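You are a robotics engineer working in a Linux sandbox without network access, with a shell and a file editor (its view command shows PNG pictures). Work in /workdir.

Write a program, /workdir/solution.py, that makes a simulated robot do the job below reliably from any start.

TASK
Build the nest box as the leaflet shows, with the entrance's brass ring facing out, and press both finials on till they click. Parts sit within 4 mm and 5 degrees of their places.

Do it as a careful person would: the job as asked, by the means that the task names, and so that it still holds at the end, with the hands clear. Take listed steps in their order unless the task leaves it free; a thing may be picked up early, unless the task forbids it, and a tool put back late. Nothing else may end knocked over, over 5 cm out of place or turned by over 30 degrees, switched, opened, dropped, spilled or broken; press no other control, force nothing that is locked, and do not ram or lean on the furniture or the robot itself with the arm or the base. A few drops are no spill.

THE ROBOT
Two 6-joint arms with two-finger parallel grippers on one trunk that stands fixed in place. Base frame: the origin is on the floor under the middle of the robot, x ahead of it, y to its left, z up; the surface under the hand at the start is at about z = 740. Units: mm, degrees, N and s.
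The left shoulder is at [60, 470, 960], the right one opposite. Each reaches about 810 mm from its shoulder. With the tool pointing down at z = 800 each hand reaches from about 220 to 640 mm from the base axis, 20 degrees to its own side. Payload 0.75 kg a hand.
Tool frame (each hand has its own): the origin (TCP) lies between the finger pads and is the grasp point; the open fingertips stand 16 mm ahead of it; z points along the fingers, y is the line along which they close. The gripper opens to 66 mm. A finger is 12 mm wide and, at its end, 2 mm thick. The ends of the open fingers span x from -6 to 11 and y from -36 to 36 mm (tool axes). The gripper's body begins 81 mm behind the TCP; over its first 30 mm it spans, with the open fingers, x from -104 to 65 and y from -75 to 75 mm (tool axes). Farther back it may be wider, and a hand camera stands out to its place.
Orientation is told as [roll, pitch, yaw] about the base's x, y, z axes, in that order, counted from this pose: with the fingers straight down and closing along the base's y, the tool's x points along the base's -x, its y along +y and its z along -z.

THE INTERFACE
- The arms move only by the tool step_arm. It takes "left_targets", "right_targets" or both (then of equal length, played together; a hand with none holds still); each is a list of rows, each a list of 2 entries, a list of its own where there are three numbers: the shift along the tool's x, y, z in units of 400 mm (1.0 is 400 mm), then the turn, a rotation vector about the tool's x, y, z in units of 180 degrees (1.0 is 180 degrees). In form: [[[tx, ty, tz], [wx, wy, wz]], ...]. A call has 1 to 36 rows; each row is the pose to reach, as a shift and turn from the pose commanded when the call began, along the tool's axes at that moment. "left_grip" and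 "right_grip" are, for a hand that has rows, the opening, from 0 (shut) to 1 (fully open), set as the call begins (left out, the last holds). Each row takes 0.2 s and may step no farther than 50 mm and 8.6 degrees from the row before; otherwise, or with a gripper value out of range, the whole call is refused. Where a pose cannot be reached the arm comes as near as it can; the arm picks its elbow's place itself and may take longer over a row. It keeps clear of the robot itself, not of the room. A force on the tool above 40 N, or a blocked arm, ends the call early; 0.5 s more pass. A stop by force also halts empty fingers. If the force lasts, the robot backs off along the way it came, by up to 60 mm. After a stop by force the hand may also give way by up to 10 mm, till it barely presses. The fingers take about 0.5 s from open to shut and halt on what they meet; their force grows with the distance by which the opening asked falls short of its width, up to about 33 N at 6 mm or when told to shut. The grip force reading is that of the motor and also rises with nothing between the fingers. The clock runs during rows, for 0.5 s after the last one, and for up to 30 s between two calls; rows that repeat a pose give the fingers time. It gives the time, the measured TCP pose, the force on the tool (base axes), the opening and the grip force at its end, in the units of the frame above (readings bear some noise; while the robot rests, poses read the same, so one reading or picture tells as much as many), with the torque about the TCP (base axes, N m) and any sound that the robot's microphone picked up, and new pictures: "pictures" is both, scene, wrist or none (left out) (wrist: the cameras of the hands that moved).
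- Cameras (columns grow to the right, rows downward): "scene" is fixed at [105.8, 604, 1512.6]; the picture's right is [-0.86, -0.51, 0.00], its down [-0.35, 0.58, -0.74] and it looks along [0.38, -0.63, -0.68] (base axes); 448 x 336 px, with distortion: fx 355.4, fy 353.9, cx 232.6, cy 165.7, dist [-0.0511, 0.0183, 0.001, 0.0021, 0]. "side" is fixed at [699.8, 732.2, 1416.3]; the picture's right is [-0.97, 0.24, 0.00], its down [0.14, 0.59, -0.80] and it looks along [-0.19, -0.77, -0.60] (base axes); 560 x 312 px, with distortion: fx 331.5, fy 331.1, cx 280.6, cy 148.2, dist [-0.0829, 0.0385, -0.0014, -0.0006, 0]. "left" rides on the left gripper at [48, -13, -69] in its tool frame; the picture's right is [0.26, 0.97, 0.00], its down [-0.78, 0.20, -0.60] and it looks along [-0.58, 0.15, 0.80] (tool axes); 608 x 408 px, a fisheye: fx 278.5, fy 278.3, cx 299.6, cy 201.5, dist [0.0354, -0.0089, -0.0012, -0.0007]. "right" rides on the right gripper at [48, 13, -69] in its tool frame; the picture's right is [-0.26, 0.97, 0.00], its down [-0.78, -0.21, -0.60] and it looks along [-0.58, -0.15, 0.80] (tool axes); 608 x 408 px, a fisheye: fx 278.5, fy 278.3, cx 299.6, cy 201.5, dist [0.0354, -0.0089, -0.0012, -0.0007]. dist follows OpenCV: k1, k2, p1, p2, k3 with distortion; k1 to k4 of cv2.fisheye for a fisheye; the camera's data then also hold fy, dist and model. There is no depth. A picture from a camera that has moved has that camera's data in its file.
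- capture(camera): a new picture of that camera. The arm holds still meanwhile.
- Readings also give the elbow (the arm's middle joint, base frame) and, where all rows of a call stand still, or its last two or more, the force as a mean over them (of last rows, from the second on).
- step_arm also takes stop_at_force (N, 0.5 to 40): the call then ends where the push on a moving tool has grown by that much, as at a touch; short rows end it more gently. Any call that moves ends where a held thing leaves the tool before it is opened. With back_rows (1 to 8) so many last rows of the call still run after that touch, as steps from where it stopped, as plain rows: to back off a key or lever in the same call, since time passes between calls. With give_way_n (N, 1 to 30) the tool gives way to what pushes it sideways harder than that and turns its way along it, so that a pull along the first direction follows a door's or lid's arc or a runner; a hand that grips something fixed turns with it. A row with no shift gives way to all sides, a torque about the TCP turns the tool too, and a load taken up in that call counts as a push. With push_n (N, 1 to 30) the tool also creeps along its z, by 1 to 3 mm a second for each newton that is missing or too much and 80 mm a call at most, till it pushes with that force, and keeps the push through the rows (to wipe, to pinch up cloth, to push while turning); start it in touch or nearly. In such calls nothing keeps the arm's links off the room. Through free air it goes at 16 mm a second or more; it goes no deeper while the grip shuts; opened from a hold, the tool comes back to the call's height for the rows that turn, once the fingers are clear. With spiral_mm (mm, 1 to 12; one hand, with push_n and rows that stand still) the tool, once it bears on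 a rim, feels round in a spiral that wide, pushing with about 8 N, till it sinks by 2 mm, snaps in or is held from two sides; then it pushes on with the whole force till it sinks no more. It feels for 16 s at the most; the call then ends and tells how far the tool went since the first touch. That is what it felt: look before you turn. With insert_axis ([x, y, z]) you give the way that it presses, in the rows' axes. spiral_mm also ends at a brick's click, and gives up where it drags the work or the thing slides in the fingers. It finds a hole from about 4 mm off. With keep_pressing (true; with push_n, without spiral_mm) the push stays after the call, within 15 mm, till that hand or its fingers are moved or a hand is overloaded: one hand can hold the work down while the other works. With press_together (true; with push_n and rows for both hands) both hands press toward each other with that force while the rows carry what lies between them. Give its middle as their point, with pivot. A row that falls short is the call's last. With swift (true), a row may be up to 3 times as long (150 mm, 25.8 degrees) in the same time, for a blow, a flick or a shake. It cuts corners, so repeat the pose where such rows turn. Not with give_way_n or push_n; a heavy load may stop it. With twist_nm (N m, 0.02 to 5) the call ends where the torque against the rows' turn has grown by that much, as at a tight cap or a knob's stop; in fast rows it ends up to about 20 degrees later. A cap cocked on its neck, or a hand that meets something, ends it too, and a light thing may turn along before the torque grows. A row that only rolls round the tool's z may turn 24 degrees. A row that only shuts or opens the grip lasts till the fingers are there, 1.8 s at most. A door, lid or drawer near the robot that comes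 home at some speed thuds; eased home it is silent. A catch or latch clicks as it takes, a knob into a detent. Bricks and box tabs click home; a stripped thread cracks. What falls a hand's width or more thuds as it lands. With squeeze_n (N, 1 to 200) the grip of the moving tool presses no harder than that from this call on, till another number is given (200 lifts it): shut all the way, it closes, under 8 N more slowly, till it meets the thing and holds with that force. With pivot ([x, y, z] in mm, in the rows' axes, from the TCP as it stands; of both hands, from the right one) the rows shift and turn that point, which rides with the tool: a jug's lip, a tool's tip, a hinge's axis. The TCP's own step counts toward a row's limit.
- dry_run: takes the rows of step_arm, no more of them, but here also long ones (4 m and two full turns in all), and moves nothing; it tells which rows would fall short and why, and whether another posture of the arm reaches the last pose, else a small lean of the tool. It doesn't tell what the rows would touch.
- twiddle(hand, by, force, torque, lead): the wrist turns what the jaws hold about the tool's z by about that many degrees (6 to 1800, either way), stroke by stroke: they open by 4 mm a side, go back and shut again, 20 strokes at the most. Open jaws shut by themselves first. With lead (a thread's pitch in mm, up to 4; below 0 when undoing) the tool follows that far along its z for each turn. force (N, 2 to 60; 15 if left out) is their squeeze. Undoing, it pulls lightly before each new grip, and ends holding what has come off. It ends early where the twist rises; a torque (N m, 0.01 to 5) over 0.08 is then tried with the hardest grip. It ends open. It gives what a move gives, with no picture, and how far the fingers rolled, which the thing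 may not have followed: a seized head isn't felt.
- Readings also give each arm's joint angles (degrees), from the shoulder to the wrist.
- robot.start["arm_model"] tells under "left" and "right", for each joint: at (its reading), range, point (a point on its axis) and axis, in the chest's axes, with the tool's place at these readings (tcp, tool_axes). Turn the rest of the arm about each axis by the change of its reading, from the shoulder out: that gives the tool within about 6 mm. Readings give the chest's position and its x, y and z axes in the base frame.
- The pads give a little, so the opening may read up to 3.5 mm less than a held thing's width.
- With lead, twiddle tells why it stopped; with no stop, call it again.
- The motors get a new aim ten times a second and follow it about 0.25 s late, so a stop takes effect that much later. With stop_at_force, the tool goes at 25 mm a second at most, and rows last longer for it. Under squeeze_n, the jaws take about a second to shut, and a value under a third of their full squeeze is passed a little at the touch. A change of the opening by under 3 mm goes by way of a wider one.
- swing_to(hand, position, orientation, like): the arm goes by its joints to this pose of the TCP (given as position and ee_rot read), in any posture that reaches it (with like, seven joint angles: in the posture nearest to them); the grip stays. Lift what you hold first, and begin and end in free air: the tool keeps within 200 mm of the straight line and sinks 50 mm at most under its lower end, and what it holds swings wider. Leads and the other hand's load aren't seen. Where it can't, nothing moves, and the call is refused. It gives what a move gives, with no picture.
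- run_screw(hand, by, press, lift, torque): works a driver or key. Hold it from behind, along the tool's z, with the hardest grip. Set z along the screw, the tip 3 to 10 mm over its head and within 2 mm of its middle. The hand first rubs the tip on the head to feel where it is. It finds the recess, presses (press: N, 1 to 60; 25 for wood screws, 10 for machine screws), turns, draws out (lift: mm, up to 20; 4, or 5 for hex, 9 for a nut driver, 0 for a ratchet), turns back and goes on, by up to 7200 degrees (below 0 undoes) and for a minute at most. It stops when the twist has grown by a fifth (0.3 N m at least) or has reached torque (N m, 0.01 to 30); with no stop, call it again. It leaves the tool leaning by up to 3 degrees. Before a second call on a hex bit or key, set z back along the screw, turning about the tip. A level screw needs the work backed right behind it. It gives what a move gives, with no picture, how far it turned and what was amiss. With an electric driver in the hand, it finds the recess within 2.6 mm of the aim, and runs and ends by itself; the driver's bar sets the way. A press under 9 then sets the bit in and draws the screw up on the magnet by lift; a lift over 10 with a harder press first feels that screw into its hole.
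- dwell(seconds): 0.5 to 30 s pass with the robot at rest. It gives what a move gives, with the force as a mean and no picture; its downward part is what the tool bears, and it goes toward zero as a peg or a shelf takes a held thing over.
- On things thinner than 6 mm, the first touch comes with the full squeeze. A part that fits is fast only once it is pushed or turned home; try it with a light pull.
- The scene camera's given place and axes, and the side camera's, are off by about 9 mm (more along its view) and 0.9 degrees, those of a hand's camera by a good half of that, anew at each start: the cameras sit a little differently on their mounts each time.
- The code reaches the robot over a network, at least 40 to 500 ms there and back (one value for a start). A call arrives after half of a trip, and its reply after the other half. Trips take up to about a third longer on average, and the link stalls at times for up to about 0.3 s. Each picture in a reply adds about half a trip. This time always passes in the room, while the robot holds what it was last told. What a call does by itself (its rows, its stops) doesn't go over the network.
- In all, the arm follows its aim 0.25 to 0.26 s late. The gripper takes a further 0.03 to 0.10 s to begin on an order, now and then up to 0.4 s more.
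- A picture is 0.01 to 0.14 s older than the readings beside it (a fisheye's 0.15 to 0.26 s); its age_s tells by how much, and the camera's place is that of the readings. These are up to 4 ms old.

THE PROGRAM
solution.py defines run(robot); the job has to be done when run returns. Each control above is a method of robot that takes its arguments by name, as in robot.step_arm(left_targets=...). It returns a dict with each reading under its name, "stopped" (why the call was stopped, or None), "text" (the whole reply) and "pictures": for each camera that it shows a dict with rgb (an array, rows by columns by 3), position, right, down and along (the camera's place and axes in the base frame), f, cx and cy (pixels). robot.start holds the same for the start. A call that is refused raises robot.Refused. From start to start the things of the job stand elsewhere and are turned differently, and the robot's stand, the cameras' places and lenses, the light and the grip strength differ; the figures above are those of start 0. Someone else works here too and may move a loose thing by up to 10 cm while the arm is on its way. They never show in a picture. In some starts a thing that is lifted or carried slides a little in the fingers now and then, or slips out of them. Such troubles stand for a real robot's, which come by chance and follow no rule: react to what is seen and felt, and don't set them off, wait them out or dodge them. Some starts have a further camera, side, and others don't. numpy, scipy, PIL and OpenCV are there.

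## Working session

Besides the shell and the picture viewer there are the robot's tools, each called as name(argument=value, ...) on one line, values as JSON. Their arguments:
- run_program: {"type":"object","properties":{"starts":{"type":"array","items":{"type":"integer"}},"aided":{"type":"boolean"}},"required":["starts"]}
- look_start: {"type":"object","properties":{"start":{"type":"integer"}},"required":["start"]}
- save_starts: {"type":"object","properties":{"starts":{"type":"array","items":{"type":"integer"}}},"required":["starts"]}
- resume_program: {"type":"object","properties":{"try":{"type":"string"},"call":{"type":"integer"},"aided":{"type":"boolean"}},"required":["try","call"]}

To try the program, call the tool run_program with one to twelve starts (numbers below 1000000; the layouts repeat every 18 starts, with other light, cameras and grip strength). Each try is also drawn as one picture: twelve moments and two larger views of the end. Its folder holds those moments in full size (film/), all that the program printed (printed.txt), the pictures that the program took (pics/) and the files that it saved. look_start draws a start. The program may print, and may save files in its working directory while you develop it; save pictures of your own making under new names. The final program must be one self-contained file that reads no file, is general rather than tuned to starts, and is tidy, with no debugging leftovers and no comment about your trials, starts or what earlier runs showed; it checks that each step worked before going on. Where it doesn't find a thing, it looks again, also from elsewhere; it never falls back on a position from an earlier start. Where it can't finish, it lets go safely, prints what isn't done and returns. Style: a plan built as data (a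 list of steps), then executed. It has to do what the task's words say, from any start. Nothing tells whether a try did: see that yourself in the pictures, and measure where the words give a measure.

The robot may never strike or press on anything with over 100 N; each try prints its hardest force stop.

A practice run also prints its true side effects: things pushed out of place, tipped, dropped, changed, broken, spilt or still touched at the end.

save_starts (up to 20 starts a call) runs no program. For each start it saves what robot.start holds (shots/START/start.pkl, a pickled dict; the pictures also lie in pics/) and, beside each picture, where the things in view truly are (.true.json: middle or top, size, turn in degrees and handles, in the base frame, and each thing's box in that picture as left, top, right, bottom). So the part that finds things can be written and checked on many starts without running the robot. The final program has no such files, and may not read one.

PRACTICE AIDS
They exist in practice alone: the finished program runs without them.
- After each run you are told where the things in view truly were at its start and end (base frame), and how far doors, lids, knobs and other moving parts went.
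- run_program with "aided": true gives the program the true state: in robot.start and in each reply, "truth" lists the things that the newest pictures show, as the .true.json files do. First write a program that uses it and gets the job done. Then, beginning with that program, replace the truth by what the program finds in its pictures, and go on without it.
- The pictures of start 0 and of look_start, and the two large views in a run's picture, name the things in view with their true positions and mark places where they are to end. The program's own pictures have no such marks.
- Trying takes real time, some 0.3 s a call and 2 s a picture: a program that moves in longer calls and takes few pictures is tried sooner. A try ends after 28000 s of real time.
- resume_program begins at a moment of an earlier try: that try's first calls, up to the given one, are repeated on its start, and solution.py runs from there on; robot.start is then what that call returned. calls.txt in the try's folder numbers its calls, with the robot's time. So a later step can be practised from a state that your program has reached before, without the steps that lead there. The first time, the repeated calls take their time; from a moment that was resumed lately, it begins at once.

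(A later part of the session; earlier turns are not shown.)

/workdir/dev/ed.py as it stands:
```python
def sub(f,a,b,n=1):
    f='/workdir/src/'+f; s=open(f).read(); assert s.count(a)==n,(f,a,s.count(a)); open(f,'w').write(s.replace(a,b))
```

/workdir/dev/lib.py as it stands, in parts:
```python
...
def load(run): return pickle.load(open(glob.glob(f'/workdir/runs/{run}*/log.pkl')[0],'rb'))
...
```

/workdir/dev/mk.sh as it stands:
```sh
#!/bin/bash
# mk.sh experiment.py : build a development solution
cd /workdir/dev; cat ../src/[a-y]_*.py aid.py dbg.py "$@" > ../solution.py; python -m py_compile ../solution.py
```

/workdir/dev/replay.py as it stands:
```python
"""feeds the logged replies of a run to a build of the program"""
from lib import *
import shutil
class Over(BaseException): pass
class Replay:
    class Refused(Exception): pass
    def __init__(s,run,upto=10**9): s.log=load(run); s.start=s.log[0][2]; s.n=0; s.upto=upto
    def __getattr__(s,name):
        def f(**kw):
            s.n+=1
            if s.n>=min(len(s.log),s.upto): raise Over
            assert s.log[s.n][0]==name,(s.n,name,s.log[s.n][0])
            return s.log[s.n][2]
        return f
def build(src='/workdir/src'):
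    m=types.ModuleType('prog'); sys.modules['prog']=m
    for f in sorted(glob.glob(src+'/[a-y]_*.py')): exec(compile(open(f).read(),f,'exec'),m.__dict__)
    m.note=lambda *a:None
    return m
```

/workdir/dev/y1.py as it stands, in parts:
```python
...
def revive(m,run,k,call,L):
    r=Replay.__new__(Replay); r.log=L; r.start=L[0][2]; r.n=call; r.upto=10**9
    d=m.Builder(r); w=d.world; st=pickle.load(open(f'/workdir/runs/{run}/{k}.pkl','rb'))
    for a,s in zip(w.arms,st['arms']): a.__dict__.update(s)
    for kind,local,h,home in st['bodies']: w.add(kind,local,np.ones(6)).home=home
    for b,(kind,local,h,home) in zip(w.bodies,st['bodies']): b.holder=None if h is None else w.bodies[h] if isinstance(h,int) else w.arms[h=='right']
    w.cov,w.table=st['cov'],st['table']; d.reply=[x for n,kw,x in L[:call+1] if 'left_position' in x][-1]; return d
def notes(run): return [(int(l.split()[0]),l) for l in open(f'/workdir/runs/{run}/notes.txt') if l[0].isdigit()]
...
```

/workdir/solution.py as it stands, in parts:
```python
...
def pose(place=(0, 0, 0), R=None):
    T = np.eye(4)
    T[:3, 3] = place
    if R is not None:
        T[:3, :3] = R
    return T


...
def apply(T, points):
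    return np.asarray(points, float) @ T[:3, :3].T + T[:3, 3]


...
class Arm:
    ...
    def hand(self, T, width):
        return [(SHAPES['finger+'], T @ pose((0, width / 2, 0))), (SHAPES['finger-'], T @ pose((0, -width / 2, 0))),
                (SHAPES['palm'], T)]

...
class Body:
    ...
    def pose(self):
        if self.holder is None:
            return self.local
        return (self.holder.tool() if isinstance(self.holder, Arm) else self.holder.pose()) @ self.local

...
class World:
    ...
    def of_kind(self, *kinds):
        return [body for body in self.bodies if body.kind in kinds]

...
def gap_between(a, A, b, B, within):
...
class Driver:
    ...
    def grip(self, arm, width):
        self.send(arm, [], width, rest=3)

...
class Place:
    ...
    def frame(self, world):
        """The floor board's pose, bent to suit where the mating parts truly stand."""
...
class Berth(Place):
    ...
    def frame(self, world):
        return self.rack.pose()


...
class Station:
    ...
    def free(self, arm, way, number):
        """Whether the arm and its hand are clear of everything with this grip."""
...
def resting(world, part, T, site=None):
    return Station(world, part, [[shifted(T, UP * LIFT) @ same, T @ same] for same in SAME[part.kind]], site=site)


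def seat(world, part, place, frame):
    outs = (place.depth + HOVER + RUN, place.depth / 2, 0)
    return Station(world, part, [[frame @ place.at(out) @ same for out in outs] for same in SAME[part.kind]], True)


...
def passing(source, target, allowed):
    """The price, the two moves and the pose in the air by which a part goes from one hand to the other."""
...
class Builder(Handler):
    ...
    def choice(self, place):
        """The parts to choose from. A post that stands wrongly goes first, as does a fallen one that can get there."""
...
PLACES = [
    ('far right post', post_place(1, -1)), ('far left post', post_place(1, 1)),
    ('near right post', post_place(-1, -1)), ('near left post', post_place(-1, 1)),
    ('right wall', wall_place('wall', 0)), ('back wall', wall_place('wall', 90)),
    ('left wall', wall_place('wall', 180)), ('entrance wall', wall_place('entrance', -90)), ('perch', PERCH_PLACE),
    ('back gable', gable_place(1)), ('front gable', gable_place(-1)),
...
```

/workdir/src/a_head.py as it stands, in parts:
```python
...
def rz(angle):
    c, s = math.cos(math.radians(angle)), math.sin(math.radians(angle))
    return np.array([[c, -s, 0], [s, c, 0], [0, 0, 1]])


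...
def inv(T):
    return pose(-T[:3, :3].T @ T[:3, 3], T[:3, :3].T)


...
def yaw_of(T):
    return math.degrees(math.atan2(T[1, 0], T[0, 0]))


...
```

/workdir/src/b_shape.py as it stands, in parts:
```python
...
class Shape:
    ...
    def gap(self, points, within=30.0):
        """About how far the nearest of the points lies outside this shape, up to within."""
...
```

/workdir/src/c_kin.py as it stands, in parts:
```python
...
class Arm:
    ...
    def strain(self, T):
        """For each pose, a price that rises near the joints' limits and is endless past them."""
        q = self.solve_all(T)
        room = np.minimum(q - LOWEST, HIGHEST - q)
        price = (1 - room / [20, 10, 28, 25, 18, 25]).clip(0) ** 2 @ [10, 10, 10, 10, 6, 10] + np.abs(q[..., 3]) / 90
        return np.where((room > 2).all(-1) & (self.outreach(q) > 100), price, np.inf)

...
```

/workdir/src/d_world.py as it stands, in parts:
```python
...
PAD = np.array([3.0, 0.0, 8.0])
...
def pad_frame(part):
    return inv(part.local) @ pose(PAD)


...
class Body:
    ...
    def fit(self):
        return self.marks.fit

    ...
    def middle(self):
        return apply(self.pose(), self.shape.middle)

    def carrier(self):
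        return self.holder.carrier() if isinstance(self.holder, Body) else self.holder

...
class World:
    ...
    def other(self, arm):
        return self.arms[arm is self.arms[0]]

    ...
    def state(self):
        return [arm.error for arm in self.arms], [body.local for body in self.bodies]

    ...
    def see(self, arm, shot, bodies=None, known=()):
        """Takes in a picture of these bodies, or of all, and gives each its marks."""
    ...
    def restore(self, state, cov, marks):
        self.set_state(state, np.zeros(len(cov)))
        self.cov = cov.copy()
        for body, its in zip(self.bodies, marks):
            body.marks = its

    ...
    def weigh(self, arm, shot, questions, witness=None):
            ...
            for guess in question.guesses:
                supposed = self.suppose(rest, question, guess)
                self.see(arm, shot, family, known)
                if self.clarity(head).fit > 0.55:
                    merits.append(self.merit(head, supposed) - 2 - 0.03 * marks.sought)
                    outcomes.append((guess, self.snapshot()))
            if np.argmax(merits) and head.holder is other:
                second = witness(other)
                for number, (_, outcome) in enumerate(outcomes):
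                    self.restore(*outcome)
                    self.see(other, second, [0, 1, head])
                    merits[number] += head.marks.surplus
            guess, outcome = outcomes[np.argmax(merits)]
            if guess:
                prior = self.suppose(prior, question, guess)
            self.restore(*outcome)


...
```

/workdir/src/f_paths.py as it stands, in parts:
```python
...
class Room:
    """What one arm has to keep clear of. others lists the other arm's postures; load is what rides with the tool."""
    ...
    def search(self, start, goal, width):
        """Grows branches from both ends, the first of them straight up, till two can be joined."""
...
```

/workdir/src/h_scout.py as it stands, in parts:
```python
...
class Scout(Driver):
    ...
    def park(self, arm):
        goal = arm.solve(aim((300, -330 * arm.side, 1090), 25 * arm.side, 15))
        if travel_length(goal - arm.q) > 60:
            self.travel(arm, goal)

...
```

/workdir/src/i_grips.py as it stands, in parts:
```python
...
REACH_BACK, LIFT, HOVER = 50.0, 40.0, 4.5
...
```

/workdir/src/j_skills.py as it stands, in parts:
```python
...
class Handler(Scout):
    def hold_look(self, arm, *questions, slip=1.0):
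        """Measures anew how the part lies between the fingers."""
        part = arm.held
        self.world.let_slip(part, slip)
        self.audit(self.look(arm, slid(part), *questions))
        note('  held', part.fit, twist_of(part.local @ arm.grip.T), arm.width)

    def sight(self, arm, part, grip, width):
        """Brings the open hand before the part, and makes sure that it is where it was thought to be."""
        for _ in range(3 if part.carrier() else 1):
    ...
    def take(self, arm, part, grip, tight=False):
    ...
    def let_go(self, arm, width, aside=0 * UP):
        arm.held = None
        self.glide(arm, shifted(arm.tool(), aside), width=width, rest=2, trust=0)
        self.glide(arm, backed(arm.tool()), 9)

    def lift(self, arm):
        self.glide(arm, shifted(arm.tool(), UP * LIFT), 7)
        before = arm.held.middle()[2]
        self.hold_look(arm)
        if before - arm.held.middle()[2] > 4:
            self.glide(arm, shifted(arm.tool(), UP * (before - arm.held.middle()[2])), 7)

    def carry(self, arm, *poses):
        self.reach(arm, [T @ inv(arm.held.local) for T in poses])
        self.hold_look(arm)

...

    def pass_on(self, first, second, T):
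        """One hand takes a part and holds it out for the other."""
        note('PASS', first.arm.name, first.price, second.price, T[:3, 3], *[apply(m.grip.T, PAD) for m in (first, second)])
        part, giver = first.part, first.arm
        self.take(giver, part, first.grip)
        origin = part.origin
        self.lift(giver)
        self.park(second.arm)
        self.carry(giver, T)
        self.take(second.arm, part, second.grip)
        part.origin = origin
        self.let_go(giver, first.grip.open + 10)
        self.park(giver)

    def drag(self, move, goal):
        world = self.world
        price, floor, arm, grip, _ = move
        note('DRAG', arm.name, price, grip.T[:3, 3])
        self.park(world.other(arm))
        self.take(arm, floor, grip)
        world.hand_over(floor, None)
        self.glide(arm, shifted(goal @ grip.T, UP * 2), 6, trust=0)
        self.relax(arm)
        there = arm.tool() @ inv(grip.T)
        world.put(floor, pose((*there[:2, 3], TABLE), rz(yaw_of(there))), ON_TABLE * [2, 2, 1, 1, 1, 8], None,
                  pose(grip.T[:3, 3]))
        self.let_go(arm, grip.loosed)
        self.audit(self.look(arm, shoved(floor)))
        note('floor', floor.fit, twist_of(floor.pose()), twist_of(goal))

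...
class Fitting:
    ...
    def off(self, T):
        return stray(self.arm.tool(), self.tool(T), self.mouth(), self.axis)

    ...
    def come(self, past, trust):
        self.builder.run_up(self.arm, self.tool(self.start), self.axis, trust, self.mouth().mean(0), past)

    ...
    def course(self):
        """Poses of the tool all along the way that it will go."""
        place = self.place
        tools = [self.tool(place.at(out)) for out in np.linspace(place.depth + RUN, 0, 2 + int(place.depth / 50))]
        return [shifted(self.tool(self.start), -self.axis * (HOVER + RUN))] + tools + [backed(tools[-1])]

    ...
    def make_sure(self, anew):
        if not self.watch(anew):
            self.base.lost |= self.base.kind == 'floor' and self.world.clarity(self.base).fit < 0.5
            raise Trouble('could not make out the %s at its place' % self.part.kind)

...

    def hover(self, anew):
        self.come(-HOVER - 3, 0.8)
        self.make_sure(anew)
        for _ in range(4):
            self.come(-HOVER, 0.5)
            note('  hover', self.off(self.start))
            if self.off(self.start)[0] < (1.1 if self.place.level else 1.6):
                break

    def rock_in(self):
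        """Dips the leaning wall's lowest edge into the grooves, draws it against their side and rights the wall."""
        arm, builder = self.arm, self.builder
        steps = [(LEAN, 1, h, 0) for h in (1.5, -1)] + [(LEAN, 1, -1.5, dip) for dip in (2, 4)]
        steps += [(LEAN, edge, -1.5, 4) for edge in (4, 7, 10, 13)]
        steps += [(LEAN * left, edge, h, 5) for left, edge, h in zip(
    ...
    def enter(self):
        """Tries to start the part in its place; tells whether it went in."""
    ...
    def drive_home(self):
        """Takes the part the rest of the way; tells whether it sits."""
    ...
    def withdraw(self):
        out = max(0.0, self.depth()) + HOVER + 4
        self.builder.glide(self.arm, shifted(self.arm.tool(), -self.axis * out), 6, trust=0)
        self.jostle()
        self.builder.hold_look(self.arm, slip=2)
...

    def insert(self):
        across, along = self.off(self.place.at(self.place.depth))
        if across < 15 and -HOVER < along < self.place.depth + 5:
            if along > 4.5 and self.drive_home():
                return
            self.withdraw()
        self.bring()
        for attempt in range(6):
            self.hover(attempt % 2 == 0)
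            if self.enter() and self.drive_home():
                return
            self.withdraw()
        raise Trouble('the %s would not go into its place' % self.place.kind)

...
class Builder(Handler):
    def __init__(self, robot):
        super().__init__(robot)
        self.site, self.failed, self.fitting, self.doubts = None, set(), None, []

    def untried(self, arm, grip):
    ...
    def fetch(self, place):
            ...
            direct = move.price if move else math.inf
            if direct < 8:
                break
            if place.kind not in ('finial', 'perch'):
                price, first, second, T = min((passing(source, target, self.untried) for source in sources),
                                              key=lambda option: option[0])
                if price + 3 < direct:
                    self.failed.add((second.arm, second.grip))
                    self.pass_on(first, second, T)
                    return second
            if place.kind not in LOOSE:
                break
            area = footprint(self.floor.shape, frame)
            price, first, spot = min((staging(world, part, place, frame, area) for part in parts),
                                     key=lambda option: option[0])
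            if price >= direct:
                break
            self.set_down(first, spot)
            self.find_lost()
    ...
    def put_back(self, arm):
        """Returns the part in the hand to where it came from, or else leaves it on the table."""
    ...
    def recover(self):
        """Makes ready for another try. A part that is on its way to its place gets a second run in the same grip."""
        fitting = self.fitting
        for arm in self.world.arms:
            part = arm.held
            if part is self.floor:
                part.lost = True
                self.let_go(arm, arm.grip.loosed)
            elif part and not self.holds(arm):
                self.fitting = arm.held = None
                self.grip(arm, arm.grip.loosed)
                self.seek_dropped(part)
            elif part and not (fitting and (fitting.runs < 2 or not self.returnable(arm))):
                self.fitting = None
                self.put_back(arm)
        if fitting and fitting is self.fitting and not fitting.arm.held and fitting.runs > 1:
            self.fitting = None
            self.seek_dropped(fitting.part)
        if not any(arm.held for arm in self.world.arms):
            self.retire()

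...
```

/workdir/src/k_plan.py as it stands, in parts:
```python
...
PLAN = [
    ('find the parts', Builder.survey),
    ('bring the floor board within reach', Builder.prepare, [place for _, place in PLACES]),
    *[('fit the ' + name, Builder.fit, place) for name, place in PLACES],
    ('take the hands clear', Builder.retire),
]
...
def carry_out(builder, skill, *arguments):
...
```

```bash
cd /workdir; cat src/g_drive.py src/f_paths.py; python - <<'E'
import pickle,numpy as np
np.set_printoptions(suppress=True,linewidth=200,precision=1)
L=pickle.load(open('runs/026_start120/log.pkl','rb'))
for n in list(range(450,471))+list(range(479,496)):
    r=L[n][2]; print(n,[k[0] for k in L[n][1] if 'targets' in k],np.array(r['left_joint angles'])[[0,1,3,4,5,6]],r['left_position'],r['left_force'],r['left_wrist_torque'],'| R',r['right_position'],r['right_force'])
E
```

```text
# ---------------------------------------------------------------- driving the arms

FRICTION = np.array([0.16, 1.1, 0.33, 0.25, 0.25, 0.2])
RUN, LEAST_RUN = 16.0, np.array([0.35, 0.6, 0.5, 0.0, 0.5, 0.0])
STIFFNESS = np.array([2.0, 2.6, 4.6, 0.9, 0.9, 0.9])


def miss_of(T, goal):
    return np.concatenate([goal[:3, 3] - T[:3, 3], turn_of(goal[:3, :3] @ T[:3, :3].T)])


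def stray(T, goal, points, axis):
    """How far the points, which ride with the tool, lie from where they would be at goal: across axis and along it."""
    off = apply(T @ inv(goal), points).reshape(-1, 3) - points
    return norm(off - np.outer(off @ axis, axis)).max(), (off @ axis).min()


class Driver:
    """Moves the arms. Each joint trails its command by its friction, so the command leads by that much."""

    def __init__(self, robot):
        self.robot, self.world = robot, World(robot.start)
        self.reply, self.sounds = robot.start, []

    def call(self, name, **arguments):
        self.reply = getattr(self.robot, name)(**arguments)
        self.world.read(self.reply)
        self.sounds.append(str(self.reply.get('heard')))
        return self.reply

    def send(self, arm, commands, width=None, rest=0, **extra):
        """Plays joint commands as rows; tells whether they all ran."""
        rows, before = [], arm.command
        for q in commands:
            step = inv(arm.chain(before)[2]) @ arm.chain(q)[2]
            count = int(max(norm(step[:3, 3]) / 42, norm(turn_of(step)) / 7.5, np.abs(q - before).max() / 12)) + 1
            rows += list(np.linspace(before, q, count + 1)[1:])
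            before = q
        rows += [before] * rest
        for part in np.array_split(rows, 1 + (len(rows) - 1) // 36):
            back = inv(arm.chain(arm.command)[2])
            targets = [twist_of(back @ arm.chain(q)[2]) for q in part]
            arguments = {arm.name + '_targets': [[(t[:3] / 400).tolist(), (t[3:] / 180).tolist()] for t in targets]}
            if width is not None:
                arguments[arm.name + '_grip'] = min(1.0, width / OPEN)
            reply = self.call('step_arm', **arguments, **extra)
            arm.command = part[-1]
            short = reply['stopped'] or any('out of reach' in key for key in reply)
            if short:
                arm.command, arm.heading = arm.q.copy(), np.zeros(6)
            if arm.held and not self.holds(arm):
                raise Trouble('the %s left the fingers' % arm.held.kind)
            if short:
                return False
        return True

    @staticmethod
    def holds(arm):
        return arm.width > 0.4 * arm.grip.width

    def follow(self, arm, path, width=None, rest=0, trust=0.8):
        """Takes the joints through the angles in path, and learns by the share trust from where they end."""
        commands, mark = [], arm.command - arm.heading * FRICTION
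        for q in path:
            going = np.abs(q - mark) > 0.15
            arm.heading = np.where(going, np.sign(q - mark), arm.heading)
            mark = np.where(going, q, mark)
            commands.append(q + arm.heading * FRICTION)
        if not self.send(arm, commands, width, rest):
            return False
        arm.command = arm.command + trust * (arm.q + arm.heading * FRICTION - arm.command)
        return True

    def travel(self, arm, goal, width=None, tries=3):
        """Goes to the joint angles goal through free air."""
        wide = arm.width if width is None else max(width, arm.width)
        way = [arm.q] + Room(self.world, arm).route(arm.q, goal, wide)
        path = []
        for a, b in zip(way, way[1:]):
            count = 2 + int(max(travel_length(b - a) / 38, np.abs(b - a).max() / 7))
            part = np.arange(1, count + 1) / count
            path += list(a + (b - a) * (part - 0.6 * np.sin(2 * math.pi * part) / (2 * math.pi))[:, None])
        if not self.follow(arm, path, width, rest=1):
            # A nearly straight arm takes its own friction for a push.
            if not tries or arm.q[2] > 50:
                raise Trouble('the %s arm was stopped on its way' % arm.name)
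            self.travel(arm, goal, width, tries - 1)

    @staticmethod
    def joints(arm, T):
        q = arm.solve(T, -5)
        if q is None:
            raise Trouble('the %s arm cannot reach' % arm.name)
        return q

    def line(self, arm, start, goal, step):
        count = 1 + int(max(norm(goal[:3, 3] - start[:3, 3]), 3 * norm(turn_of(inv(start) @ goal))) / step - 0.01)
        return [self.joints(arm, blend(start, goal, i / count)) for i in range(1, count + 1)]

    def glide(self, arm, goal, step=12.0, start=None, **how):
        """Takes the tool straight to the pose goal."""
        return self.follow(arm, self.line(arm, arm.tool() if start is None else start, goal, step), **how)

    def run_up(self, arm, goal, axis, trust, point=None, past=0.0):
        """Backs off and comes along axis to goal, or so far past it, in even steps, so that each joint stops alike
        every time. Joints that would hardly move are set early and then kept still."""
        q = self.joints(arm, goal)
        rates = arm.rates(q, goal[:3, 3] if point is None else point) * np.repeat([1, 3], 3)[:, None]
        wanted = np.append(RUN * axis, np.zeros(3))
        way = np.linalg.lstsq(rates, wanted, rcond=0.01)[0]
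        idle = np.abs(way) < LEAST_RUN
        aside = idle * LEAST_RUN * np.sign(rates.T @ wanted + [20, 0, 0, 0, 0, 0])
        way = np.linalg.lstsq(rates * ~idle, wanted, rcond=0.01)[0]
        first = RUN - min(past, 0.0)
        lefts = np.append(first, np.linspace(first, -past, 1 + round((first + past) / 4))) / RUN
        path = [q - way * left - aside * max(0, 1 - max(0, i - 1) / 2) for i, left in enumerate(lefts)]
        self.follow(arm, path, trust=trust)

    def push(self, arm, force, point):
        """Commands the joints so far past where they are that the tool presses with this force at point."""
        torque = np.degrees(arm.rates(arm.q, point)[:3].T @ force) / 1000
        arm.heading = np.where(np.abs(torque) > 0.6 * FRICTION * STIFFNESS, np.sign(torque), 0)
        goal = arm.q + arm.heading * FRICTION + torque / STIFFNESS
        self.send(arm, np.linspace(arm.command, goal, 4)[1:], rest=1)

    def relax(self, arm):
        arm.heading = np.zeros(6)
        self.send(arm, [arm.q])

    def grip(self, arm, width):
        self.send(arm, [], width, rest=3)

    def photo(self, arm):
        return View(arm, Shot(self.robot.capture(camera=arm.name)['pictures'][arm.name]), self.reply)

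    def look(self, arm, *questions):
        view = self.photo(arm)
        self.world.weigh(arm, view.shot, questions, lambda other: self.photo(other).shot)
        return view
# ---------------------------------------------------------------- free paths

BEAM = Shape().box((-200, -650, 700), (175, 650, 830), edges=False).finish(40)


def gap_between(a, A, b, B, within):
    if norm(apply(A, a.middle) - apply(B, b.middle)) > a.radius + b.radius + within:
        return within
    T = inv(B) @ A
    corners = apply(T, a.corners)
    if (corners.min(0) > b.high + within).any() or (corners.max(0) < b.low - within).any():
        return within
    return min(b.gap(apply(T, a.skin), within), a.gap(apply(inv(T), b.skin), within))


class Room:
    """What one arm has to keep clear of. others lists the other arm's postures; load is what rides with the tool."""

    def __init__(self, world, arm, ignore=(), others=None, planned=()):
        self.arm = arm
        bodies = [body for body in world.bodies if body not in ignore]
        self.things = [(body.shape, body.pose(), 0.0) for body in bodies if body.carrier() is not arm]
        self.things += [(BEAM, np.eye(4), 10.0), *planned]
        self.load = [(body.shape, inv(arm.tool()) @ body.pose()) for body in bodies if body.carrier() is arm]
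        self.margin = 28.0 if self.load else 18.0
        other = world.other(arm)
        for q in [other.q] if others is None else others:
            self.things += [(shape, T, 20.0) for shape, T in other.bulk(q, other.width)]
            if others and other.held:
                self.things.append((other.held.shape, other.tool(q) @ other.held.local, 20.0))
        self.middles = np.array([apply(T, shape.middle) for shape, T, _ in self.things])
        self.radii = np.array([shape.radius + extra for shape, _, extra in self.things])

    def gap(self, movers, within=30.0, enough=-1e9):
        for shape, T in movers:
            within = min(within, (shape.corners @ T[2, :3]).min() + T[2, 3] - TABLE)
            for i in np.nonzero(norm(self.middles - apply(T, shape.middle)) < self.radii + shape.radius + within)[0]:
                thing, place, extra = self.things[i]
                within = min(within, gap_between(shape, T, thing, place, max(0.0, within + extra)) - extra)
                if within < enough:
                    return within
        return within

    def gap_at(self, q, width, within=30.0, enough=-1e9):
        T = self.arm.tool(q)
        movers = [(shape, T @ local) for shape, local in self.load] + self.arm.bulk(q, width)
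        return self.gap(movers, within, enough)

    def passable(self, a, b, width, ends):
        """Whether the straight way in joint space is free; less room is asked for near the tight ends."""
        length, gone = max(1.0, travel_length(b - a)), 0.0
        while gone < length:
            q = a + (b - a) * gone / length
            needed = min([self.margin] + [gap - 3 + 0.12 * travel_length(q - end) for end, gap in ends])
            gap = self.gap_at(q, width, 60.0, needed)
            if gap < needed or self.arm.outreach(q) < min(90.0, self.arm.outreach(a) - 1):
                return False
            gone += max(8.0, gap - needed + 8)
        return True

    def tighten(self, way, width, ends):
        """Draws the way's corners in, as far as it stays free."""
        for share, i in itertools.product((1, 0.5, 0.5, 0.3), range(1, len(way) - 1)):
            q = way[i] + share * ((way[i - 1] + way[i + 1]) / 2 - way[i])
            if self.passable(way[i - 1], q, width, ends) and self.passable(q, way[i + 1], width, ends):
                way[i] = q
        return way

    def route(self, start, goal, width):
        """Joint angles to pass through on a free way to goal."""
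        way = self.search(start, goal, width)
        if not way:
            self.margin *= 0.6
            way = self.search(start, goal, width)
        if not way:
            raise Trouble('no free way for the %s arm' % self.arm.name)
        return way

    def search(self, start, goal, width):
        """Grows branches from both ends, the first of them straight up, till two can be joined."""
        arm, random = self.arm, np.random.default_rng(0)
        ends = [(q, self.gap_at(q, width)) for q in (start, goal)]
        trees = [[[start]], [[goal]]]
        if self.passable(start, goal, width, ends):
            return [goal]
        for attempt in range(260):
            mine, theirs = trees[attempt % 2], trees[1 - attempt % 2]
            branch = mine[0 if attempt < 8 else random.integers(len(mine))]
            if attempt < 8:
                q = arm.solve(shifted(arm.tool(branch[-1]), UP * (50 + 45 * (attempt // 2))))
            else:
                q = branch[-1] + random.uniform(0, 0.7) * (theirs[0][0] - branch[-1]) * random.integers(2)
                q = np.clip(q + random.normal([0, -12, 0, 0, 0, 0], [8, 12, 12, 12, 15, 12]), LOWEST, HIGHEST)
            if q is None or not self.passable(branch[-1], q, width, ends):
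                continue
            mine.append(branch + [q])
            for other in sorted(theirs, key=lambda way: travel_length(np.diff([q] + way[::-1], axis=0)).sum())[:3]:
                if self.passable(q, other[-1], width, ends):
                    way = mine[-1] + other[::-1]
                    way = way[::-1] if attempt % 2 else way
                    return (way if attempt < 8 else self.tighten(way, width, ends))[1:]
        note('  no way', *ends[0], *ends[1], len(trees[0]), len(trees[1]))
        return None


def travel_length(change):
    """About how far the hand's outermost point goes with this change of the joints."""
    return norm(change * LEVER) * 1.2


def vantage(world, arm, points, distance, cost, shun, others):
    """Joint angles from which the arm's camera sees the points well. cost rates the direction of view; shun lists
    directions to avoid, and others the other arm's postures."""
    points = np.atleast_2d(points)
    centre, eye = points.mean(0), arm.mount()[:3, 3]
    straight = math.degrees(math.atan2(*(centre - arm.shoulder)[1::-1]))
    ray = unit([-0.36, 0.1 * -arm.side, 1.0])
    options = []
    for heading, tilt, roll in itertools.product(range(-80, 81, 20), range(-15, 76, 15), (0, 150, -150, 75, -75)):
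        R = aim((0, 0, 0), straight + heading, tilt, roll)[:3, :3]
        if all(R @ ray @ old < 0.94 for old in shun):
            far = np.array([1.0, 1.3, 1.7, 2.3])
            tools = np.array([pose(centre - R @ (eye + ray * distance * k), R) for k in far])
            prices = 30 * (far - 1) + arm.strain(tools) + cost(R @ ray)
            options += [(price + travel_length(q - arm.q) / 60, q)
                        for price, q in zip(prices, arm.solve_all(tools)) if price < math.inf]
    room, best = Room(world, arm, others=others), (math.inf, None)
    for price, q in sorted(options, key=lambda option: option[0])[:400]:
        if price > best[0]:
            break
        if room.gap_at(q, OPEN, 25.0, 24.0) > 24:
            hidden = world.hidden(arm, points, arm.camera(q))
            best = min(best, (price + 120 * hidden.mean(), q), key=lambda option: option[0])
    return best[1]
450 ['l'] [44.1 29.1 69.5 43.3 70.4 20.3] [358.2, 0.8, 1002.8] [-13.3, 13.7, -3.2] [0.09, 0.27, -0.3] | R [287.0, -327.5, 1093.5] [8.1, 5.1, 5.1]Traceback (most recent call last):
  File "<stdin>", line 5, in <module>
KeyError: 'left_joint angles'
```

```bash
cd /workdir; python - <<'E'
import pickle,numpy as np
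np.set_printoptions(suppress=True,linewidth=200,precision=1)
L=pickle.load(open('runs/026_start120/log.pkl','rb'))
for n in list(range(450,471))+list(range(479,496)):
    r=L[n][2]
    if 'left_force' in r: print(n,[k[0] for k in L[n][1] if 'targets' in k],np.array(r['left_joint angles'])[[0,1,3,4,5,6]],r['left_position'],r['left_force'],r['left_wrist_torque'])
E
cat dev/y1.py; ls runs/026_start120/film | head -20
```

```text
450 ['l'] [44.1 29.1 69.5 43.3 70.4 20.3] [358.2, 0.8, 1002.8] [-13.3, 13.7, -3.2] [0.09, 0.27, -0.3]
452 ['l'] [40.8 35.9 62.2 48.5 81.2 15.5] [367.1, 10.2, 992.2] [16.9, -16.4, 6.1] [0.44, -0.05, -0.46]
453 ['r'] [40.7 35.7 62.5 48.4 81.2 15.4] [367.2, 10.9, 992.0] [11.3, -12.5, 3.5] [0.26, -0.01, -0.26]
455 ['l'] [40.2 35.  63.8 49.4 81.7 14.6] [365.5, 15.7, 994.0] [14.0, -18.6, 13.9] [0.82, -0.44, -0.54]
456 ['l'] [40.2 34.7 64.1 48.9 81.4 14.7] [366.0, 17.1, 993.9] [12.3, -17.3, 18.7] [0.98, -0.6, -0.61]
457 ['l'] [40.  34.9 64.  49.3 81.7 14.5] [366.0, 17.4, 994.3] [11.7, -17.5, 23.3] [1.15, -0.8, -0.69]
458 ['l'] [40.1 35.2 63.5 49.2 81.8 14.8] [367.0, 16.3, 994.0] [13.6, -21.7, 28.8] [1.42, -1.03, -0.69]
459 ['l'] [40.1 35.5 62.8 49.2 82.3 15.3] [367.6, 15.7, 994.7] [-13.6, 10.1, -4.8] [-0.19, -0.25, 0.25]
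460 ['l'] [40.7 36.7 60.5 48.7 82.9 17.4] [366.8, 9.8, 994.1] [-17.7, 14.8, -4.9] [-0.26, -0.19, 0.3]
462 ['l'] [41.1 38.8 58.5 47.2 83.5 19.2] [369.2, 7.3, 981.6] [-18.0, 15.3, -3.9] [-0.22, -0.21, 0.31]
463 ['l'] [40.  37.6 61.6 48.  82.5 16.6] [372.4, 16.2, 978.5] [18.0, -15.7, 1.2] [0.36, 0.13, -0.29]
465 ['l'] [39.8 37.7 62.2 48.4 82.9 16. ] [370.2, 18.1, 975.9] [19.2, -16.6, 0.8] [0.29, 0.13, -0.31]
466 ['l'] [39.4 36.2 65.8 49.  81.4 13. ] [367.7, 24.0, 971.7] [17.0, -17.4, 0.4] [0.15, 0.15, -0.36]
467 ['l'] [39.2 36.1 66.1 48.9 81.7 12.4] [368.1, 26.8, 970.6] [-1.7, -3.6, 7.2] [-0.58, -0.2, 0.34]
468 ['l'] [38.9 35.4 67.7 49.6 80.8 10.6] [367.6, 28.4, 969.9] [16.3, -16.5, 1.7] [0.05, 0.15, -0.49]
469 ['l'] [38.9 35.2 68.3 49.6 80.8  9.4] [366.5, 30.3, 968.4] [14.3, -15.6, 5.4] [-0.27, 0.02, -0.34]
470 ['l'] [38.8 35.2 68.6 49.7 81.   8.5] [366.0, 31.7, 967.4] [9.5, -15.6, 12.8] [-0.38, -0.22, 0.09]
480 ['l'] [39.6 38.5 61.4 47.8 84.3 15.2] [371.1, 21.5, 971.2] [18.4, -17.5, 0.6] [0.21, 0.06, -0.36]
481 ['l'] [39.6 38.5 61.2 47.7 84.4 15.6] [371.2, 21.5, 972.0] [19.5, -17.3, 0.4] [0.25, 0.1, -0.33]
482 ['l'] [39.6 38.7 60.5 47.8 84.8 16. ] [372.6, 20.9, 973.5] [20.0, -17.7, -0.6] [0.31, 0.11, -0.3]
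483 ['l'] [39.7 38.3 60.8 47.4 84.5 15.7] [371.5, 21.2, 975.2] [19.3, -15.6, 0.4] [0.34, 0.1, -0.27]
484 ['l'] [39.1 37.3 63.4 48.5 84.  13.3] [370.0, 26.7, 974.2] [17.7, -16.4, 1.7] [0.11, 0.33, -0.3]
485 ['l'] [38.8 37.1 63.7 48.5 84.4 12.9] [370.1, 29.7, 973.9] [-6.7, -2.4, 7.3] [-0.62, -0.11, 0.44]
486 ['l'] [39.3 37.8 60.9 48.4 85.4 15.1] [370.6, 23.2, 982.4] [-16.6, 14.3, -4.6] [0.01, -0.44, 0.29]
488 ['l'] [40.9 39.5 55.6 46.4 86.5 19.8] [370.4, 10.2, 988.4] [-17.4, 15.9, -4.5] [-0.22, -0.2, 0.34]
489 ['l'] [40.9 37.7 59.1 47.5 84.  16.8] [367.6, 10.0, 989.6] [17.2, -17.0, 6.6] [0.54, -0.12, -0.42]
491 ['l'] [40.4 37.2 59.8 47.6 84.9 15.5] [367.0, 16.1, 990.9] [15.1, -18.9, 11.6] [0.76, -0.33, -0.54]
492 ['l'] [40.2 37.  60.1 47.6 85.  15.7] [367.6, 18.1, 991.3] [14.1, -17.1, 14.2] [0.85, -0.45, -0.6]
493 ['l'] [40.3 36.9 60.2 47.4 84.7 15.7] [367.3, 17.5, 991.0] [13.6, -18.7, 17.1] [1.06, -0.58, -0.61]
494 ['l'] [40.3 37.  60.2 47.4 84.5 15.9] [367.8, 16.9, 990.5] [12.6, -18.5, 20.2] [1.12, -0.7, -0.65]
495 ['l'] [39.9 35.5 62.9 48.6 83.5 12.9] [365.5, 20.5, 993.2] [-4.7, 0.9, -1.1] [0.25, -0.09, -0.21]
from replay import *
import re,copy
np.set_printoptions(suppress=True,precision=1,linewidth=200)
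def revive(m,run,k,call,L):
    r=Replay.__new__(Replay); r.log=L; r.start=L[0][2]; r.n=call; r.upto=10**9
    d=m.Builder(r); w=d.world; st=pickle.load(open(f'/workdir/runs/{run}/{k}.pkl','rb'))
    for a,s in zip(w.arms,st['arms']): a.__dict__.update(s)
    for kind,local,h,home in st['bodies']: w.add(kind,local,np.ones(6)).home=home
    for b,(kind,local,h,home) in zip(w.bodies,st['bodies']): b.holder=None if h is None else w.bodies[h] if isinstance(h,int) else w.arms[h=='right']
    w.cov,w.table=st['cov'],st['table']; d.reply=[x for n,kw,x in L[:call+1] if 'left_position' in x][-1]; return d
def notes(run): return [(int(l.split()[0]),l) for l in open(f'/workdir/runs/{run}/notes.txt') if l[0].isdigit()]
if __name__=='__main__':
    ims=[]
    for run,i in (('024_start100',38),('024_start103',58),('024_start101',285)):
        L=load(run); p=list(L[i][2]['pictures'].values())[0]['rgb']; ims.append(cv2.resize(p[60:220,220:380],None,fx=3,fy=3,interpolation=cv2.INTER_CUBIC))
    for run,i in (('024_start99',339),('024_start99',343),('024_start101',290)):
        L=load(run); p=list(L[i][2]['pictures'].values())[0]['rgb']; ims.append(cv2.resize((255*(p[80:240,220:380]/255)**.6).astype(np.uint8),None,fx=3,fy=3,interpolation=cv2.INTER_CUBIC))
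    cv2.imwrite('/workdir/v/m1.jpg',np.vstack([np.hstack(ims[:3]),np.hstack(ims[3:])])[...,::-1])
00_0s.png
01_43s.png
02_119s.png
03_175s.png
04_253s.png
05_348s.png
06_543s.png
07_749s.png
08_928s.png
09_1085s.png
10_1335s.png
11_1497s.png
```

```bash
cd /workdir/dev; cat replay.py | head -40; cat > z2.py <<'E'
from y1 import *
import importlib.util
run='026_start120'; L=load(run)
sp=importlib.util.spec_from_file_location('m','/workdir/solution.py'); m=importlib.util.module_from_spec(sp); sp.loader.exec_module(m); m.note=lambda *a:None
for n in (435,439,441,442,451):
    print(n,L[n][1],[(t['centre'],{k:v for k,v in t.items() if k in('yaw','size','tilt','turn')}) for t in L[n][2].get('truth',[]) if 'roof' in t['name']])
d=revive(m,run,'k13',427,L); w=d.world; place=m.PLACES[12][1]; part=d.choice(place)[0]; frame=place.frame(w)
src,tg=m.resting(w,part,part.pose()),m.seat(w,part,place,frame)
pr,first,second,T=m.passing(src,tg,m.firm); print(pr,T,m.apply(T,part.shape.middle)); print(first.grip.T,second.grip.T)
arm=w.arms[0]
rows=[]
for n,g in enumerate(tg.grips):
  for way in range(4):
    if np.isfinite(tg.price[arm][way][n]) and tg.free(arm,way,n):
        gaps=[min(m.gap_between(s,P,b.shape,b.pose(),30) for T in tg.tools[way,:,n] for s,P in arm.hand(T,10)) for b in w.of_kind('gable')+[x for x in w.of_kind('roof') if x is not part]]
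        rows.append((round(tg.price[arm][way][n]+g.price,1),way,m.apply(g.T,m.PAD),round(np.degrees(np.arcsin(g.T[0,2]))),np.array(gaps),tg.tools[way,0,n][:3,0]))
for r in sorted(rows,key=lambda r:r[0]):
    if r[1]==second.way: print(*r)
E
python z2.py
```

```text
"""feeds the logged replies of a run to a build of the program"""
from lib import *
import shutil
class Over(BaseException): pass
class Replay:
    class Refused(Exception): pass
    def __init__(s,run,upto=10**9): s.log=load(run); s.start=s.log[0][2]; s.n=0; s.upto=upto
    def __getattr__(s,name):
        def f(**kw):
            s.n+=1
            if s.n>=min(len(s.log),s.upto): raise Over
            assert s.log[s.n][0]==name,(s.n,name,s.log[s.n][0])
            return s.log[s.n][2]
        return f
def build(src='/workdir/src'):
    m=types.ModuleType('prog'); sys.modules['prog']=m
    for f in sorted(glob.glob(src+'/[a-y]_*.py')): exec(compile(open(f).read(),f,'exec'),m.__dict__)
    m.note=lambda *a:None
    return m
435 {'camera': 'right'} [([366.0, 109.0, 933.0], {'size': [110.0, 176.0, 10.0], 'yaw': 85.0, 'tilt': 135}), ([487.0, -336.0, 839.0], {'size': [110.0, 176.0, 10.0], 'yaw': -126.0, 'tilt': 90})]
439 {'camera': 'right'} [([366.0, 109.0, 933.0], {'size': [110.0, 176.0, 10.0], 'yaw': 85.0, 'tilt': 135}), ([361.0, 7.0, 1058.0], {'size': [110.0, 176.0, 10.0], 'yaw': 91.0, 'tilt': 1})]
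441 {'camera': 'left'} [([366.0, 109.0, 933.0], {'size': [110.0, 176.0, 10.0], 'yaw': 85.0, 'tilt': 135}), ([360.0, 6.0, 1056.0], {'size': [110.0, 176.0, 10.0], 'yaw': 91.0, 'tilt': 1})]
442 {'camera': 'right'} [([366.0, 109.0, 933.0], {'size': [110.0, 176.0, 10.0], 'yaw': 85.0, 'tilt': 135}), ([360.0, 6.0, 1056.0], {'size': [110.0, 176.0, 10.0], 'yaw': 91.0, 'tilt': 1})]
451 {'camera': 'left'} [([366.0, 109.0, 933.0], {'size': [110.0, 176.0, 10.0], 'yaw': 85.0, 'tilt': 135}), ([352.0, -37.0, 974.0], {'size': [110.0, 176.0, 10.0], 'yaw': 101.0, 'tilt': 46})]
3.860393781240384 [[  -1.   -0.   -0.  370.]
 [   0.   -0.   -1.   55.]
 [   0.   -1.    0. 1060.]
 [   0.    0.    0.    1.]] [ 370.    0. 1060.]
[[-1.   0.   0.2  1.3]
 [ 0.   1.   0.   0. ]
 [-0.2  0.  -1.  94.4]
 [ 0.   0.   0.   1. ]] [[ 1.   0.   0.2 -4.6]
 [ 0.   1.   0.   0. ]
 [-0.2  0.   1.   6.8]
 [ 0.   0.   0.   1. ]]
1.4 2 [ 0.  0. 14.] 12 [12.3 30.  -1.4] [-1.   0.2  0.1]
2.1 2 [0. 0. 5.] 0 [21.8 25.6  1.3] [-1.   0.1 -0. ]
2.1 2 [0. 0. 5.] -12 [29.8 16.9 -0.1] [-1.  -0.1 -0.1]
2.2 2 [0. 0. 5.] 12 [14.3 30.   1.5] [-1.   0.2  0.1]
2.7 2 [0. 0. 5.] 24 [ 5.  30.   1.5] [-0.9  0.4  0.3]
9.6 2 [ 0.  0. 14.] -12 [30.  12.4 -1.4] [1.  0.1 0.1]
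10.2 2 [0. 0. 5.] -12 [30.  14.3  1.5] [1.  0.1 0.1]
```

```bash
cd /workdir; python - <<'E'
import glob,re,collections
rows=[]
for f in glob.glob('runs/02[3-6]*/notes.txt'):
    if 'start120' in f: continue
    last=None
    for l in open(f):
        m=re.search(r'hover \((\S+), (\S+)\)',l)
        if m: last=(float(m[1]),float(m[2])); 
        if m and last[1]<-10: print('short',f,l.strip())
        if ' tap ' in l and last: rows.append((*last,l.split()[-1],f[5:18],l.split()[0])); last=None
print(len(rows),[r for r in rows if r[0]>2.5])
E
cd dev; python - <<'E'
from ed import sub
sub('d_world.py',"""                for number, (_, outcome) in enumerate(outcomes):
                    self.restore(*outcome)
                    self.see(other, second, [0, 1, head])
                    merits[number] += head.marks.surplus
""","""                for number, (guess, outcome) in enumerate(outcomes):
                    self.restore(*outcome)
                    self.see(other, second, [0, 1, head])
                    merits[number] += head.marks.surplus
                    outcomes[number] = (guess, (self.state(), self.cov, outcome[2]))
""")
E
cat > z3.py <<'E'
from y1 import *
run='026_start120'; L=load(run); m=build(sys.argv[1])
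d=revive(m,run,'k13',427,L); w=d.world; d.robot.upto=444
def note(*a):
    p=[b for b in w.of_kind('roof') if b.home is None][0]; print(d.robot.n,*a[:3],'|',p.middle(),round(m.yaw_of(p.pose()),1))
m.note=note
try: d.fit(m.PLACES[12][1])
except Over: pass
E
python z3.py /workdir/bak/src24; python z3.py /workdir/src
```

```text
530 [(2.54, -4.51, '--', '026_start104/', '119'), (3.08, -4.58, '--', '026_start121/', '149')]
427 PASS right 1.311203899001176 | [ 494.3 -340.6  802.6] -0.4
429   sighted 0.9666666666666667 225 | [ 494.3 -340.6  802.5] -0.4
431   at grip 2.8257414523611044 0.577579656743321 | [ 494.3 -340.6  802.5] -0.4
432   at grip 1.3702461887539756 0.7117217330355118 | [ 494.3 -340.6  802.5] -0.4
433   width 10.1 25.7 | [ 494.3 -340.6  802.5] -0.4
435   held 0.9789227166276346 [-1.4 -0.2 -1.7 -0.8 -0.  -0.1] | [ 490.4 -341.2  838. ] -0.6
439   held 0.9148936170212765 [-1.9 -0.1 -1.9 -0.5  0.2 -0.1] | [ 366.8    1.8 1058. ] -179.8
442   sighted 0.8876529477196886 268 | [ 368.3    4.6 1055.6] 170.2
427 PASS right 1.311203899001176 | [ 494.3 -340.6  802.6] -0.4
429   sighted 0.9666666666666667 225 | [ 494.3 -340.6  802.5] -0.4
431   at grip 2.8257414523611044 0.577579656743321 | [ 494.3 -340.6  802.5] -0.4
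432   at grip 1.3702461887539756 0.7117217330355118 | [ 494.3 -340.6  802.5] -0.4
433   width 10.1 25.7 | [ 494.3 -340.6  802.5] -0.4
435   held 0.9789227166276346 [-1.4 -0.2 -1.7 -0.8 -0.  -0.1] | [ 490.4 -341.2  838. ] -0.6
439   held 0.9148936170212765 [-1.9 -0.1 -1.9 -0.5  0.2 -0.1] | [ 366.8    1.8 1058. ] -179.8
442   sighted 0.8876529477196886 268 | [ 364.3    1.9 1055.5] 179.9
```

```bash
cd /workdir/dev; python - <<'E'
from ed import sub
f='j_skills.py'
sub(f,'''    def pass_on(self, first, second, T):
        """One hand takes a part and holds it out for the other."""
        note('PASS', first.arm.name, first.price, second.price, T[:3, 3], *[apply(m.grip.T, PAD) for m in (first, second)])
        part, giver = first.part, first.arm
        self.take(giver, part, first.grip)
        origin = part.origin
        self.lift(giver)
        self.park(second.arm)
        self.carry(giver, T)
        self.take(second.arm, part, second.grip)
        part.origin = origin
        self.let_go(giver, first.grip.open + 10)
        self.park(giver)
''','''    def hand_to(self, move, T):
        """The hand that has the part holds it out at T, and the move's hand takes it over."""
        part, giver, origin = move.part, move.part.holder, move.part.origin
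        self.park(move.arm)
        self.carry(giver, T)
        self.take(move.arm, part, move.grip)
        part.origin = origin
        self.let_go(giver, giver.grip.open + 10)
        self.park(giver)

    def pass_on(self, first, second, T):
        note('PASS', first.arm.name, first.price, second.price, T[:3, 3], *[apply(m.grip.T, PAD) for m in (first, second)])
        self.take(first.arm, first.part, first.grip)
        self.lift(first.arm)
        self.hand_to(second, T)
''')
sub(f,'''    def hover(self, anew):
        self.come(-HOVER - 3, 0.8)
        self.make_sure(anew)
        for _ in range(4):
            self.come(-HOVER, 0.5)
            note('  hover', self.off(self.start))
            if self.off(self.start)[0] < (1.1 if self.place.level else 1.6):
                break
''','''    def hover(self, anew):
        """Lines the part up just before its place; tells whether nothing held it up."""
        self.come(-HOVER - 3, 0.8)
        self.make_sure(anew)
        for _ in range(4):
            self.come(-HOVER, 0.5)
            across, along = self.off(self.start)
            note('  hover', (across, along))
            if along < -HOVER - 7:
                return False
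            if across < (1.1 if self.place.level else 1.6):
                break
        return across < 5
''')
sub(f,'''            self.hover(attempt % 2 == 0)
            if self.enter() and self.drive_home():
                return
            self.withdraw()
        raise''','''            if self.hover(attempt % 2 == 0) and self.enter() and self.drive_home():
                return
            self.withdraw()
            if self.cramped():
                break
        raise''')
sub(f,'''    def insert(self):''','''    def cramped(self):
        """Whether the part now lies in the fingers so that the hand would run into something."""
        room = Room(self.world, self.arm, [self.part], ())
        note('  room', min(room.gap(self.arm.hand(T, self.grip.width)) for T in self.course()[1:-1]))
        return any(room.gap(self.arm.hand(T, self.grip.width)) < -3 for T in self.course()[1:-1])

    def insert(self):''')
sub(f,'''        self.site, self.failed, self.fitting, self.doubts = None, set(), None, []
''','''        self.site = self.fitting = self.passage = None
        self.failed, self.doubts = set(), []
''')
sub(f,'''        world = self.world
        for _ in range(3):
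            frame, parts''','''        world, self.passage = self.world, None
        for _ in range(3):
            frame, parts''')
sub(f,'''                    self.pass_on(first, second, T)
''','''                    self.pass_on(first, second, T)
                    self.passage = (first, second, T)
''')
sub(f,'''        part = arm.held
        holder, local = part.origin
        if holder is not None:''','''        part = arm.held
        holder, local = part.origin
        if self.passage and self.passage[1][1:3] == (part, arm):
            first, _, T = self.passage
            self.hand_to(first, T)
            arm = first.arm
        if holder is not None:''')
sub(f,'''        """Makes ready for another try. A part that is on its way to its place gets a second run in the same grip."""''',
'''        """Makes ready for another try. A part that is on its way to its place gets a second run in the same grip, if
        that grip still leaves the hand room."""''')
sub(f,'''            elif part and not (fitting and (fitting.runs < 2 or not self.returnable(arm))):
                self.fitting = None
                self.put_back(arm)
''','''            elif part and not (fitting and fitting.runs < 2 and not fitting.cramped()):
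                self.regrip(arm)
                break
''')
sub(f,'''    @staticmethod
    def returnable(arm):
        holder, local = arm.held.origin
        return holder is None or arm.strain(holder.pose() @ local @ inv(arm.held.local)) < 20
''','''    def regrip(self, arm):
        """A part that came from the other hand goes there and back; any other is put back, if the hand gets there."""
        fitting, self.fitting = self.fitting, None
        holder, local = arm.held.origin
        if fitting and self.passage:
            *both, T = self.passage
            for move in both:
                self.hand_to(move, T)
            self.fitting, fitting.runs = fitting, 0
        elif fitting and holder and arm.strain(holder.pose() @ local @ inv(arm.held.local)) > 20:
            self.fitting = fitting
        else:
            self.put_back(arm)
''')
E
cat res.py; cat e10.py; grep -n "" /workdir/runs/026_start120/calls.txt | sed -n 425,430p
```

```text
def revive(robot,run,k):
    d=Builder(Tap(type('R',(),dict(start=pickle.load(open(f'/workdir/runs/{run}/start.pkl','rb')),Refused=robot.Refused))))
    d.robot=robot; w=d.world; st=pickle.load(open(f'/workdir/runs/{run}/{k}.pkl','rb'))
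    for a,s in zip(w.arms,st['arms']): a.__dict__.update(s)
    for kind,local,h,home in st['bodies']: w.add(kind,local,np.ones(6)).home=home
    for b,(kind,local,h,home) in zip(w.bodies,st['bodies']): b.holder=None if h is None else w.bodies[h]
    w.cov,w.table=st['cov'],st['table']; d.reply=robot.start; w.read(robot.start); return d
def plain_run(robot): experiment(revive(robot,*RESUME))
def experiment(d):
    w=d.world; L,R=w.arms
    for a in w.arms: d.park(a)
    for a in w.arms:
        s=a.side
        for T in (aim((280,-270*s,1070),10*s,-12), aim((370,-90*s,1040),50*s,35,160*s),aim((540,-130*s,1030),35*s,45,160*s),aim((670,-300*s,1030),15*s,45,160*s)):
            q=a.solve(T); note(a.name,q)
            d.travel(a,q); d.robot.capture(camera=a.name)
        d.park(a)
425:425 920.1 s step_arm
426:426 922.0 s step_arm
427:427 922.2 s capture
428:428 927.8 s step_arm
429:429 927.9 s capture
430:430 929.3 s step_arm
```

```bash
cd /workdir/dev; cat > e11.py <<'E'
RESUME=('026_start120','k13')
def experiment(d):
    sight=d.sight; done=[]
    def bad(arm,part,grip,width):
        sight(arm,part,grip,width)
        if part.kind=='roof' and part.carrier() and not done:
            done.append(1); A=pad_frame(part); W=part.pose()@A
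            part.local=part.local@A@pose(R=W[:3,:3].T@rz(-10)@W[:3,:3])@inv(A); note('TROUBLE-SKEW')
    d.sight=bad
    for name,*step in PLAN[14:]: carry_out(d,*step); note('did',name)
E
./mk.sh res.py e11.py
```

```text
(no output)
```

resume_program(try="026_start120", call=427, aided=true)

```text
start 120: the program ran to its end; ended at 1277 s after 154 calls; force stops 0; side effects: none; picture: runs/027_start120/film.png
truly, at the start (base frame, mm): mortised floor board middle [464.0, 25.0, 749.0], turned -91.0 degrees; grooved post middle [377.0, 215.0, 828.0], turned -90.0 degrees; grooved post middle [443.0, 215.0, 828.0], turned 90.0 degrees; grooved post middle [508.0, 215.0, 828.0], turned 0.0 degrees; grooved post middle [572.0, 215.0, 828.0], turned -90.0 degrees; entrance wall middle [460.0, 305.0, 817.0], turned 0.0 degrees; plain wall middle [460.0, 355.0, 817.0], turned 0.0 degrees; plain wall middle [460.0, 405.0, 817.0], turned 0.0 degrees; plain wall middle [460.0, 455.0, 817.0], turned 0.0 degrees; walnut perch middle [349.0, 159.0, 746.0], turned -88.0 degrees; pine gable middle [474.0, -156.0, 791.0], turned -87.0 degrees; pine gable middle [593.0, -117.0, 791.0], turned -90.0 degrees; teal roof board middle [490.0, -285.0, 803.0], turned -3.0 degrees; teal roof board middle [490.0, -335.0, 803.0], turned -3.0 degrees; white ridge bar middle [390.0, -165.0, 751.0], turned -90.0 degrees; red finial middle [281.0, -227.0, 756.0], turned -46.0 degrees
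truly, at the end (base frame, mm): mortised floor board middle [361.0, 52.0, 749.0], turned -94.0 degrees; grooved post middle [413.0, -8.0, 826.0], turned 86.0 degrees; grooved post middle [421.0, 104.0, 826.0], turned 175.0 degrees; grooved post middle [301.0, 1.0, 826.0], turned -5.0 degrees; grooved post middle [310.0, 112.0, 826.0], turned -94.0 degrees; entrance wall middle [305.0, 57.0, 827.0], turned -94.0 degrees; plain wall middle [366.0, 108.0, 827.0], turned 176.0 degrees; plain wall middle [417.0, 48.0, 827.0], turned 86.0 degrees; plain wall middle [357.0, -4.0, 827.0], turned 176.0 degrees; walnut perch middle [292.0, 58.0, 817.0], turned -93.0 degrees; pine gable middle [417.0, 48.0, 949.0], turned -94.0 degrees; pine gable middle [306.0, 57.0, 949.0], turned -94.0 degrees; teal roof board middle [365.0, 110.0, 933.0], turned 86.0 degrees; teal roof board middle [357.0, -5.0, 933.0], turned 86.0 degrees; white ridge bar middle [362.0, 52.0, 980.0], turned -5.0 degrees; red finial middle [306.0, 57.0, 1008.0], turned -124.0 degrees
real 671 cpu 26
```

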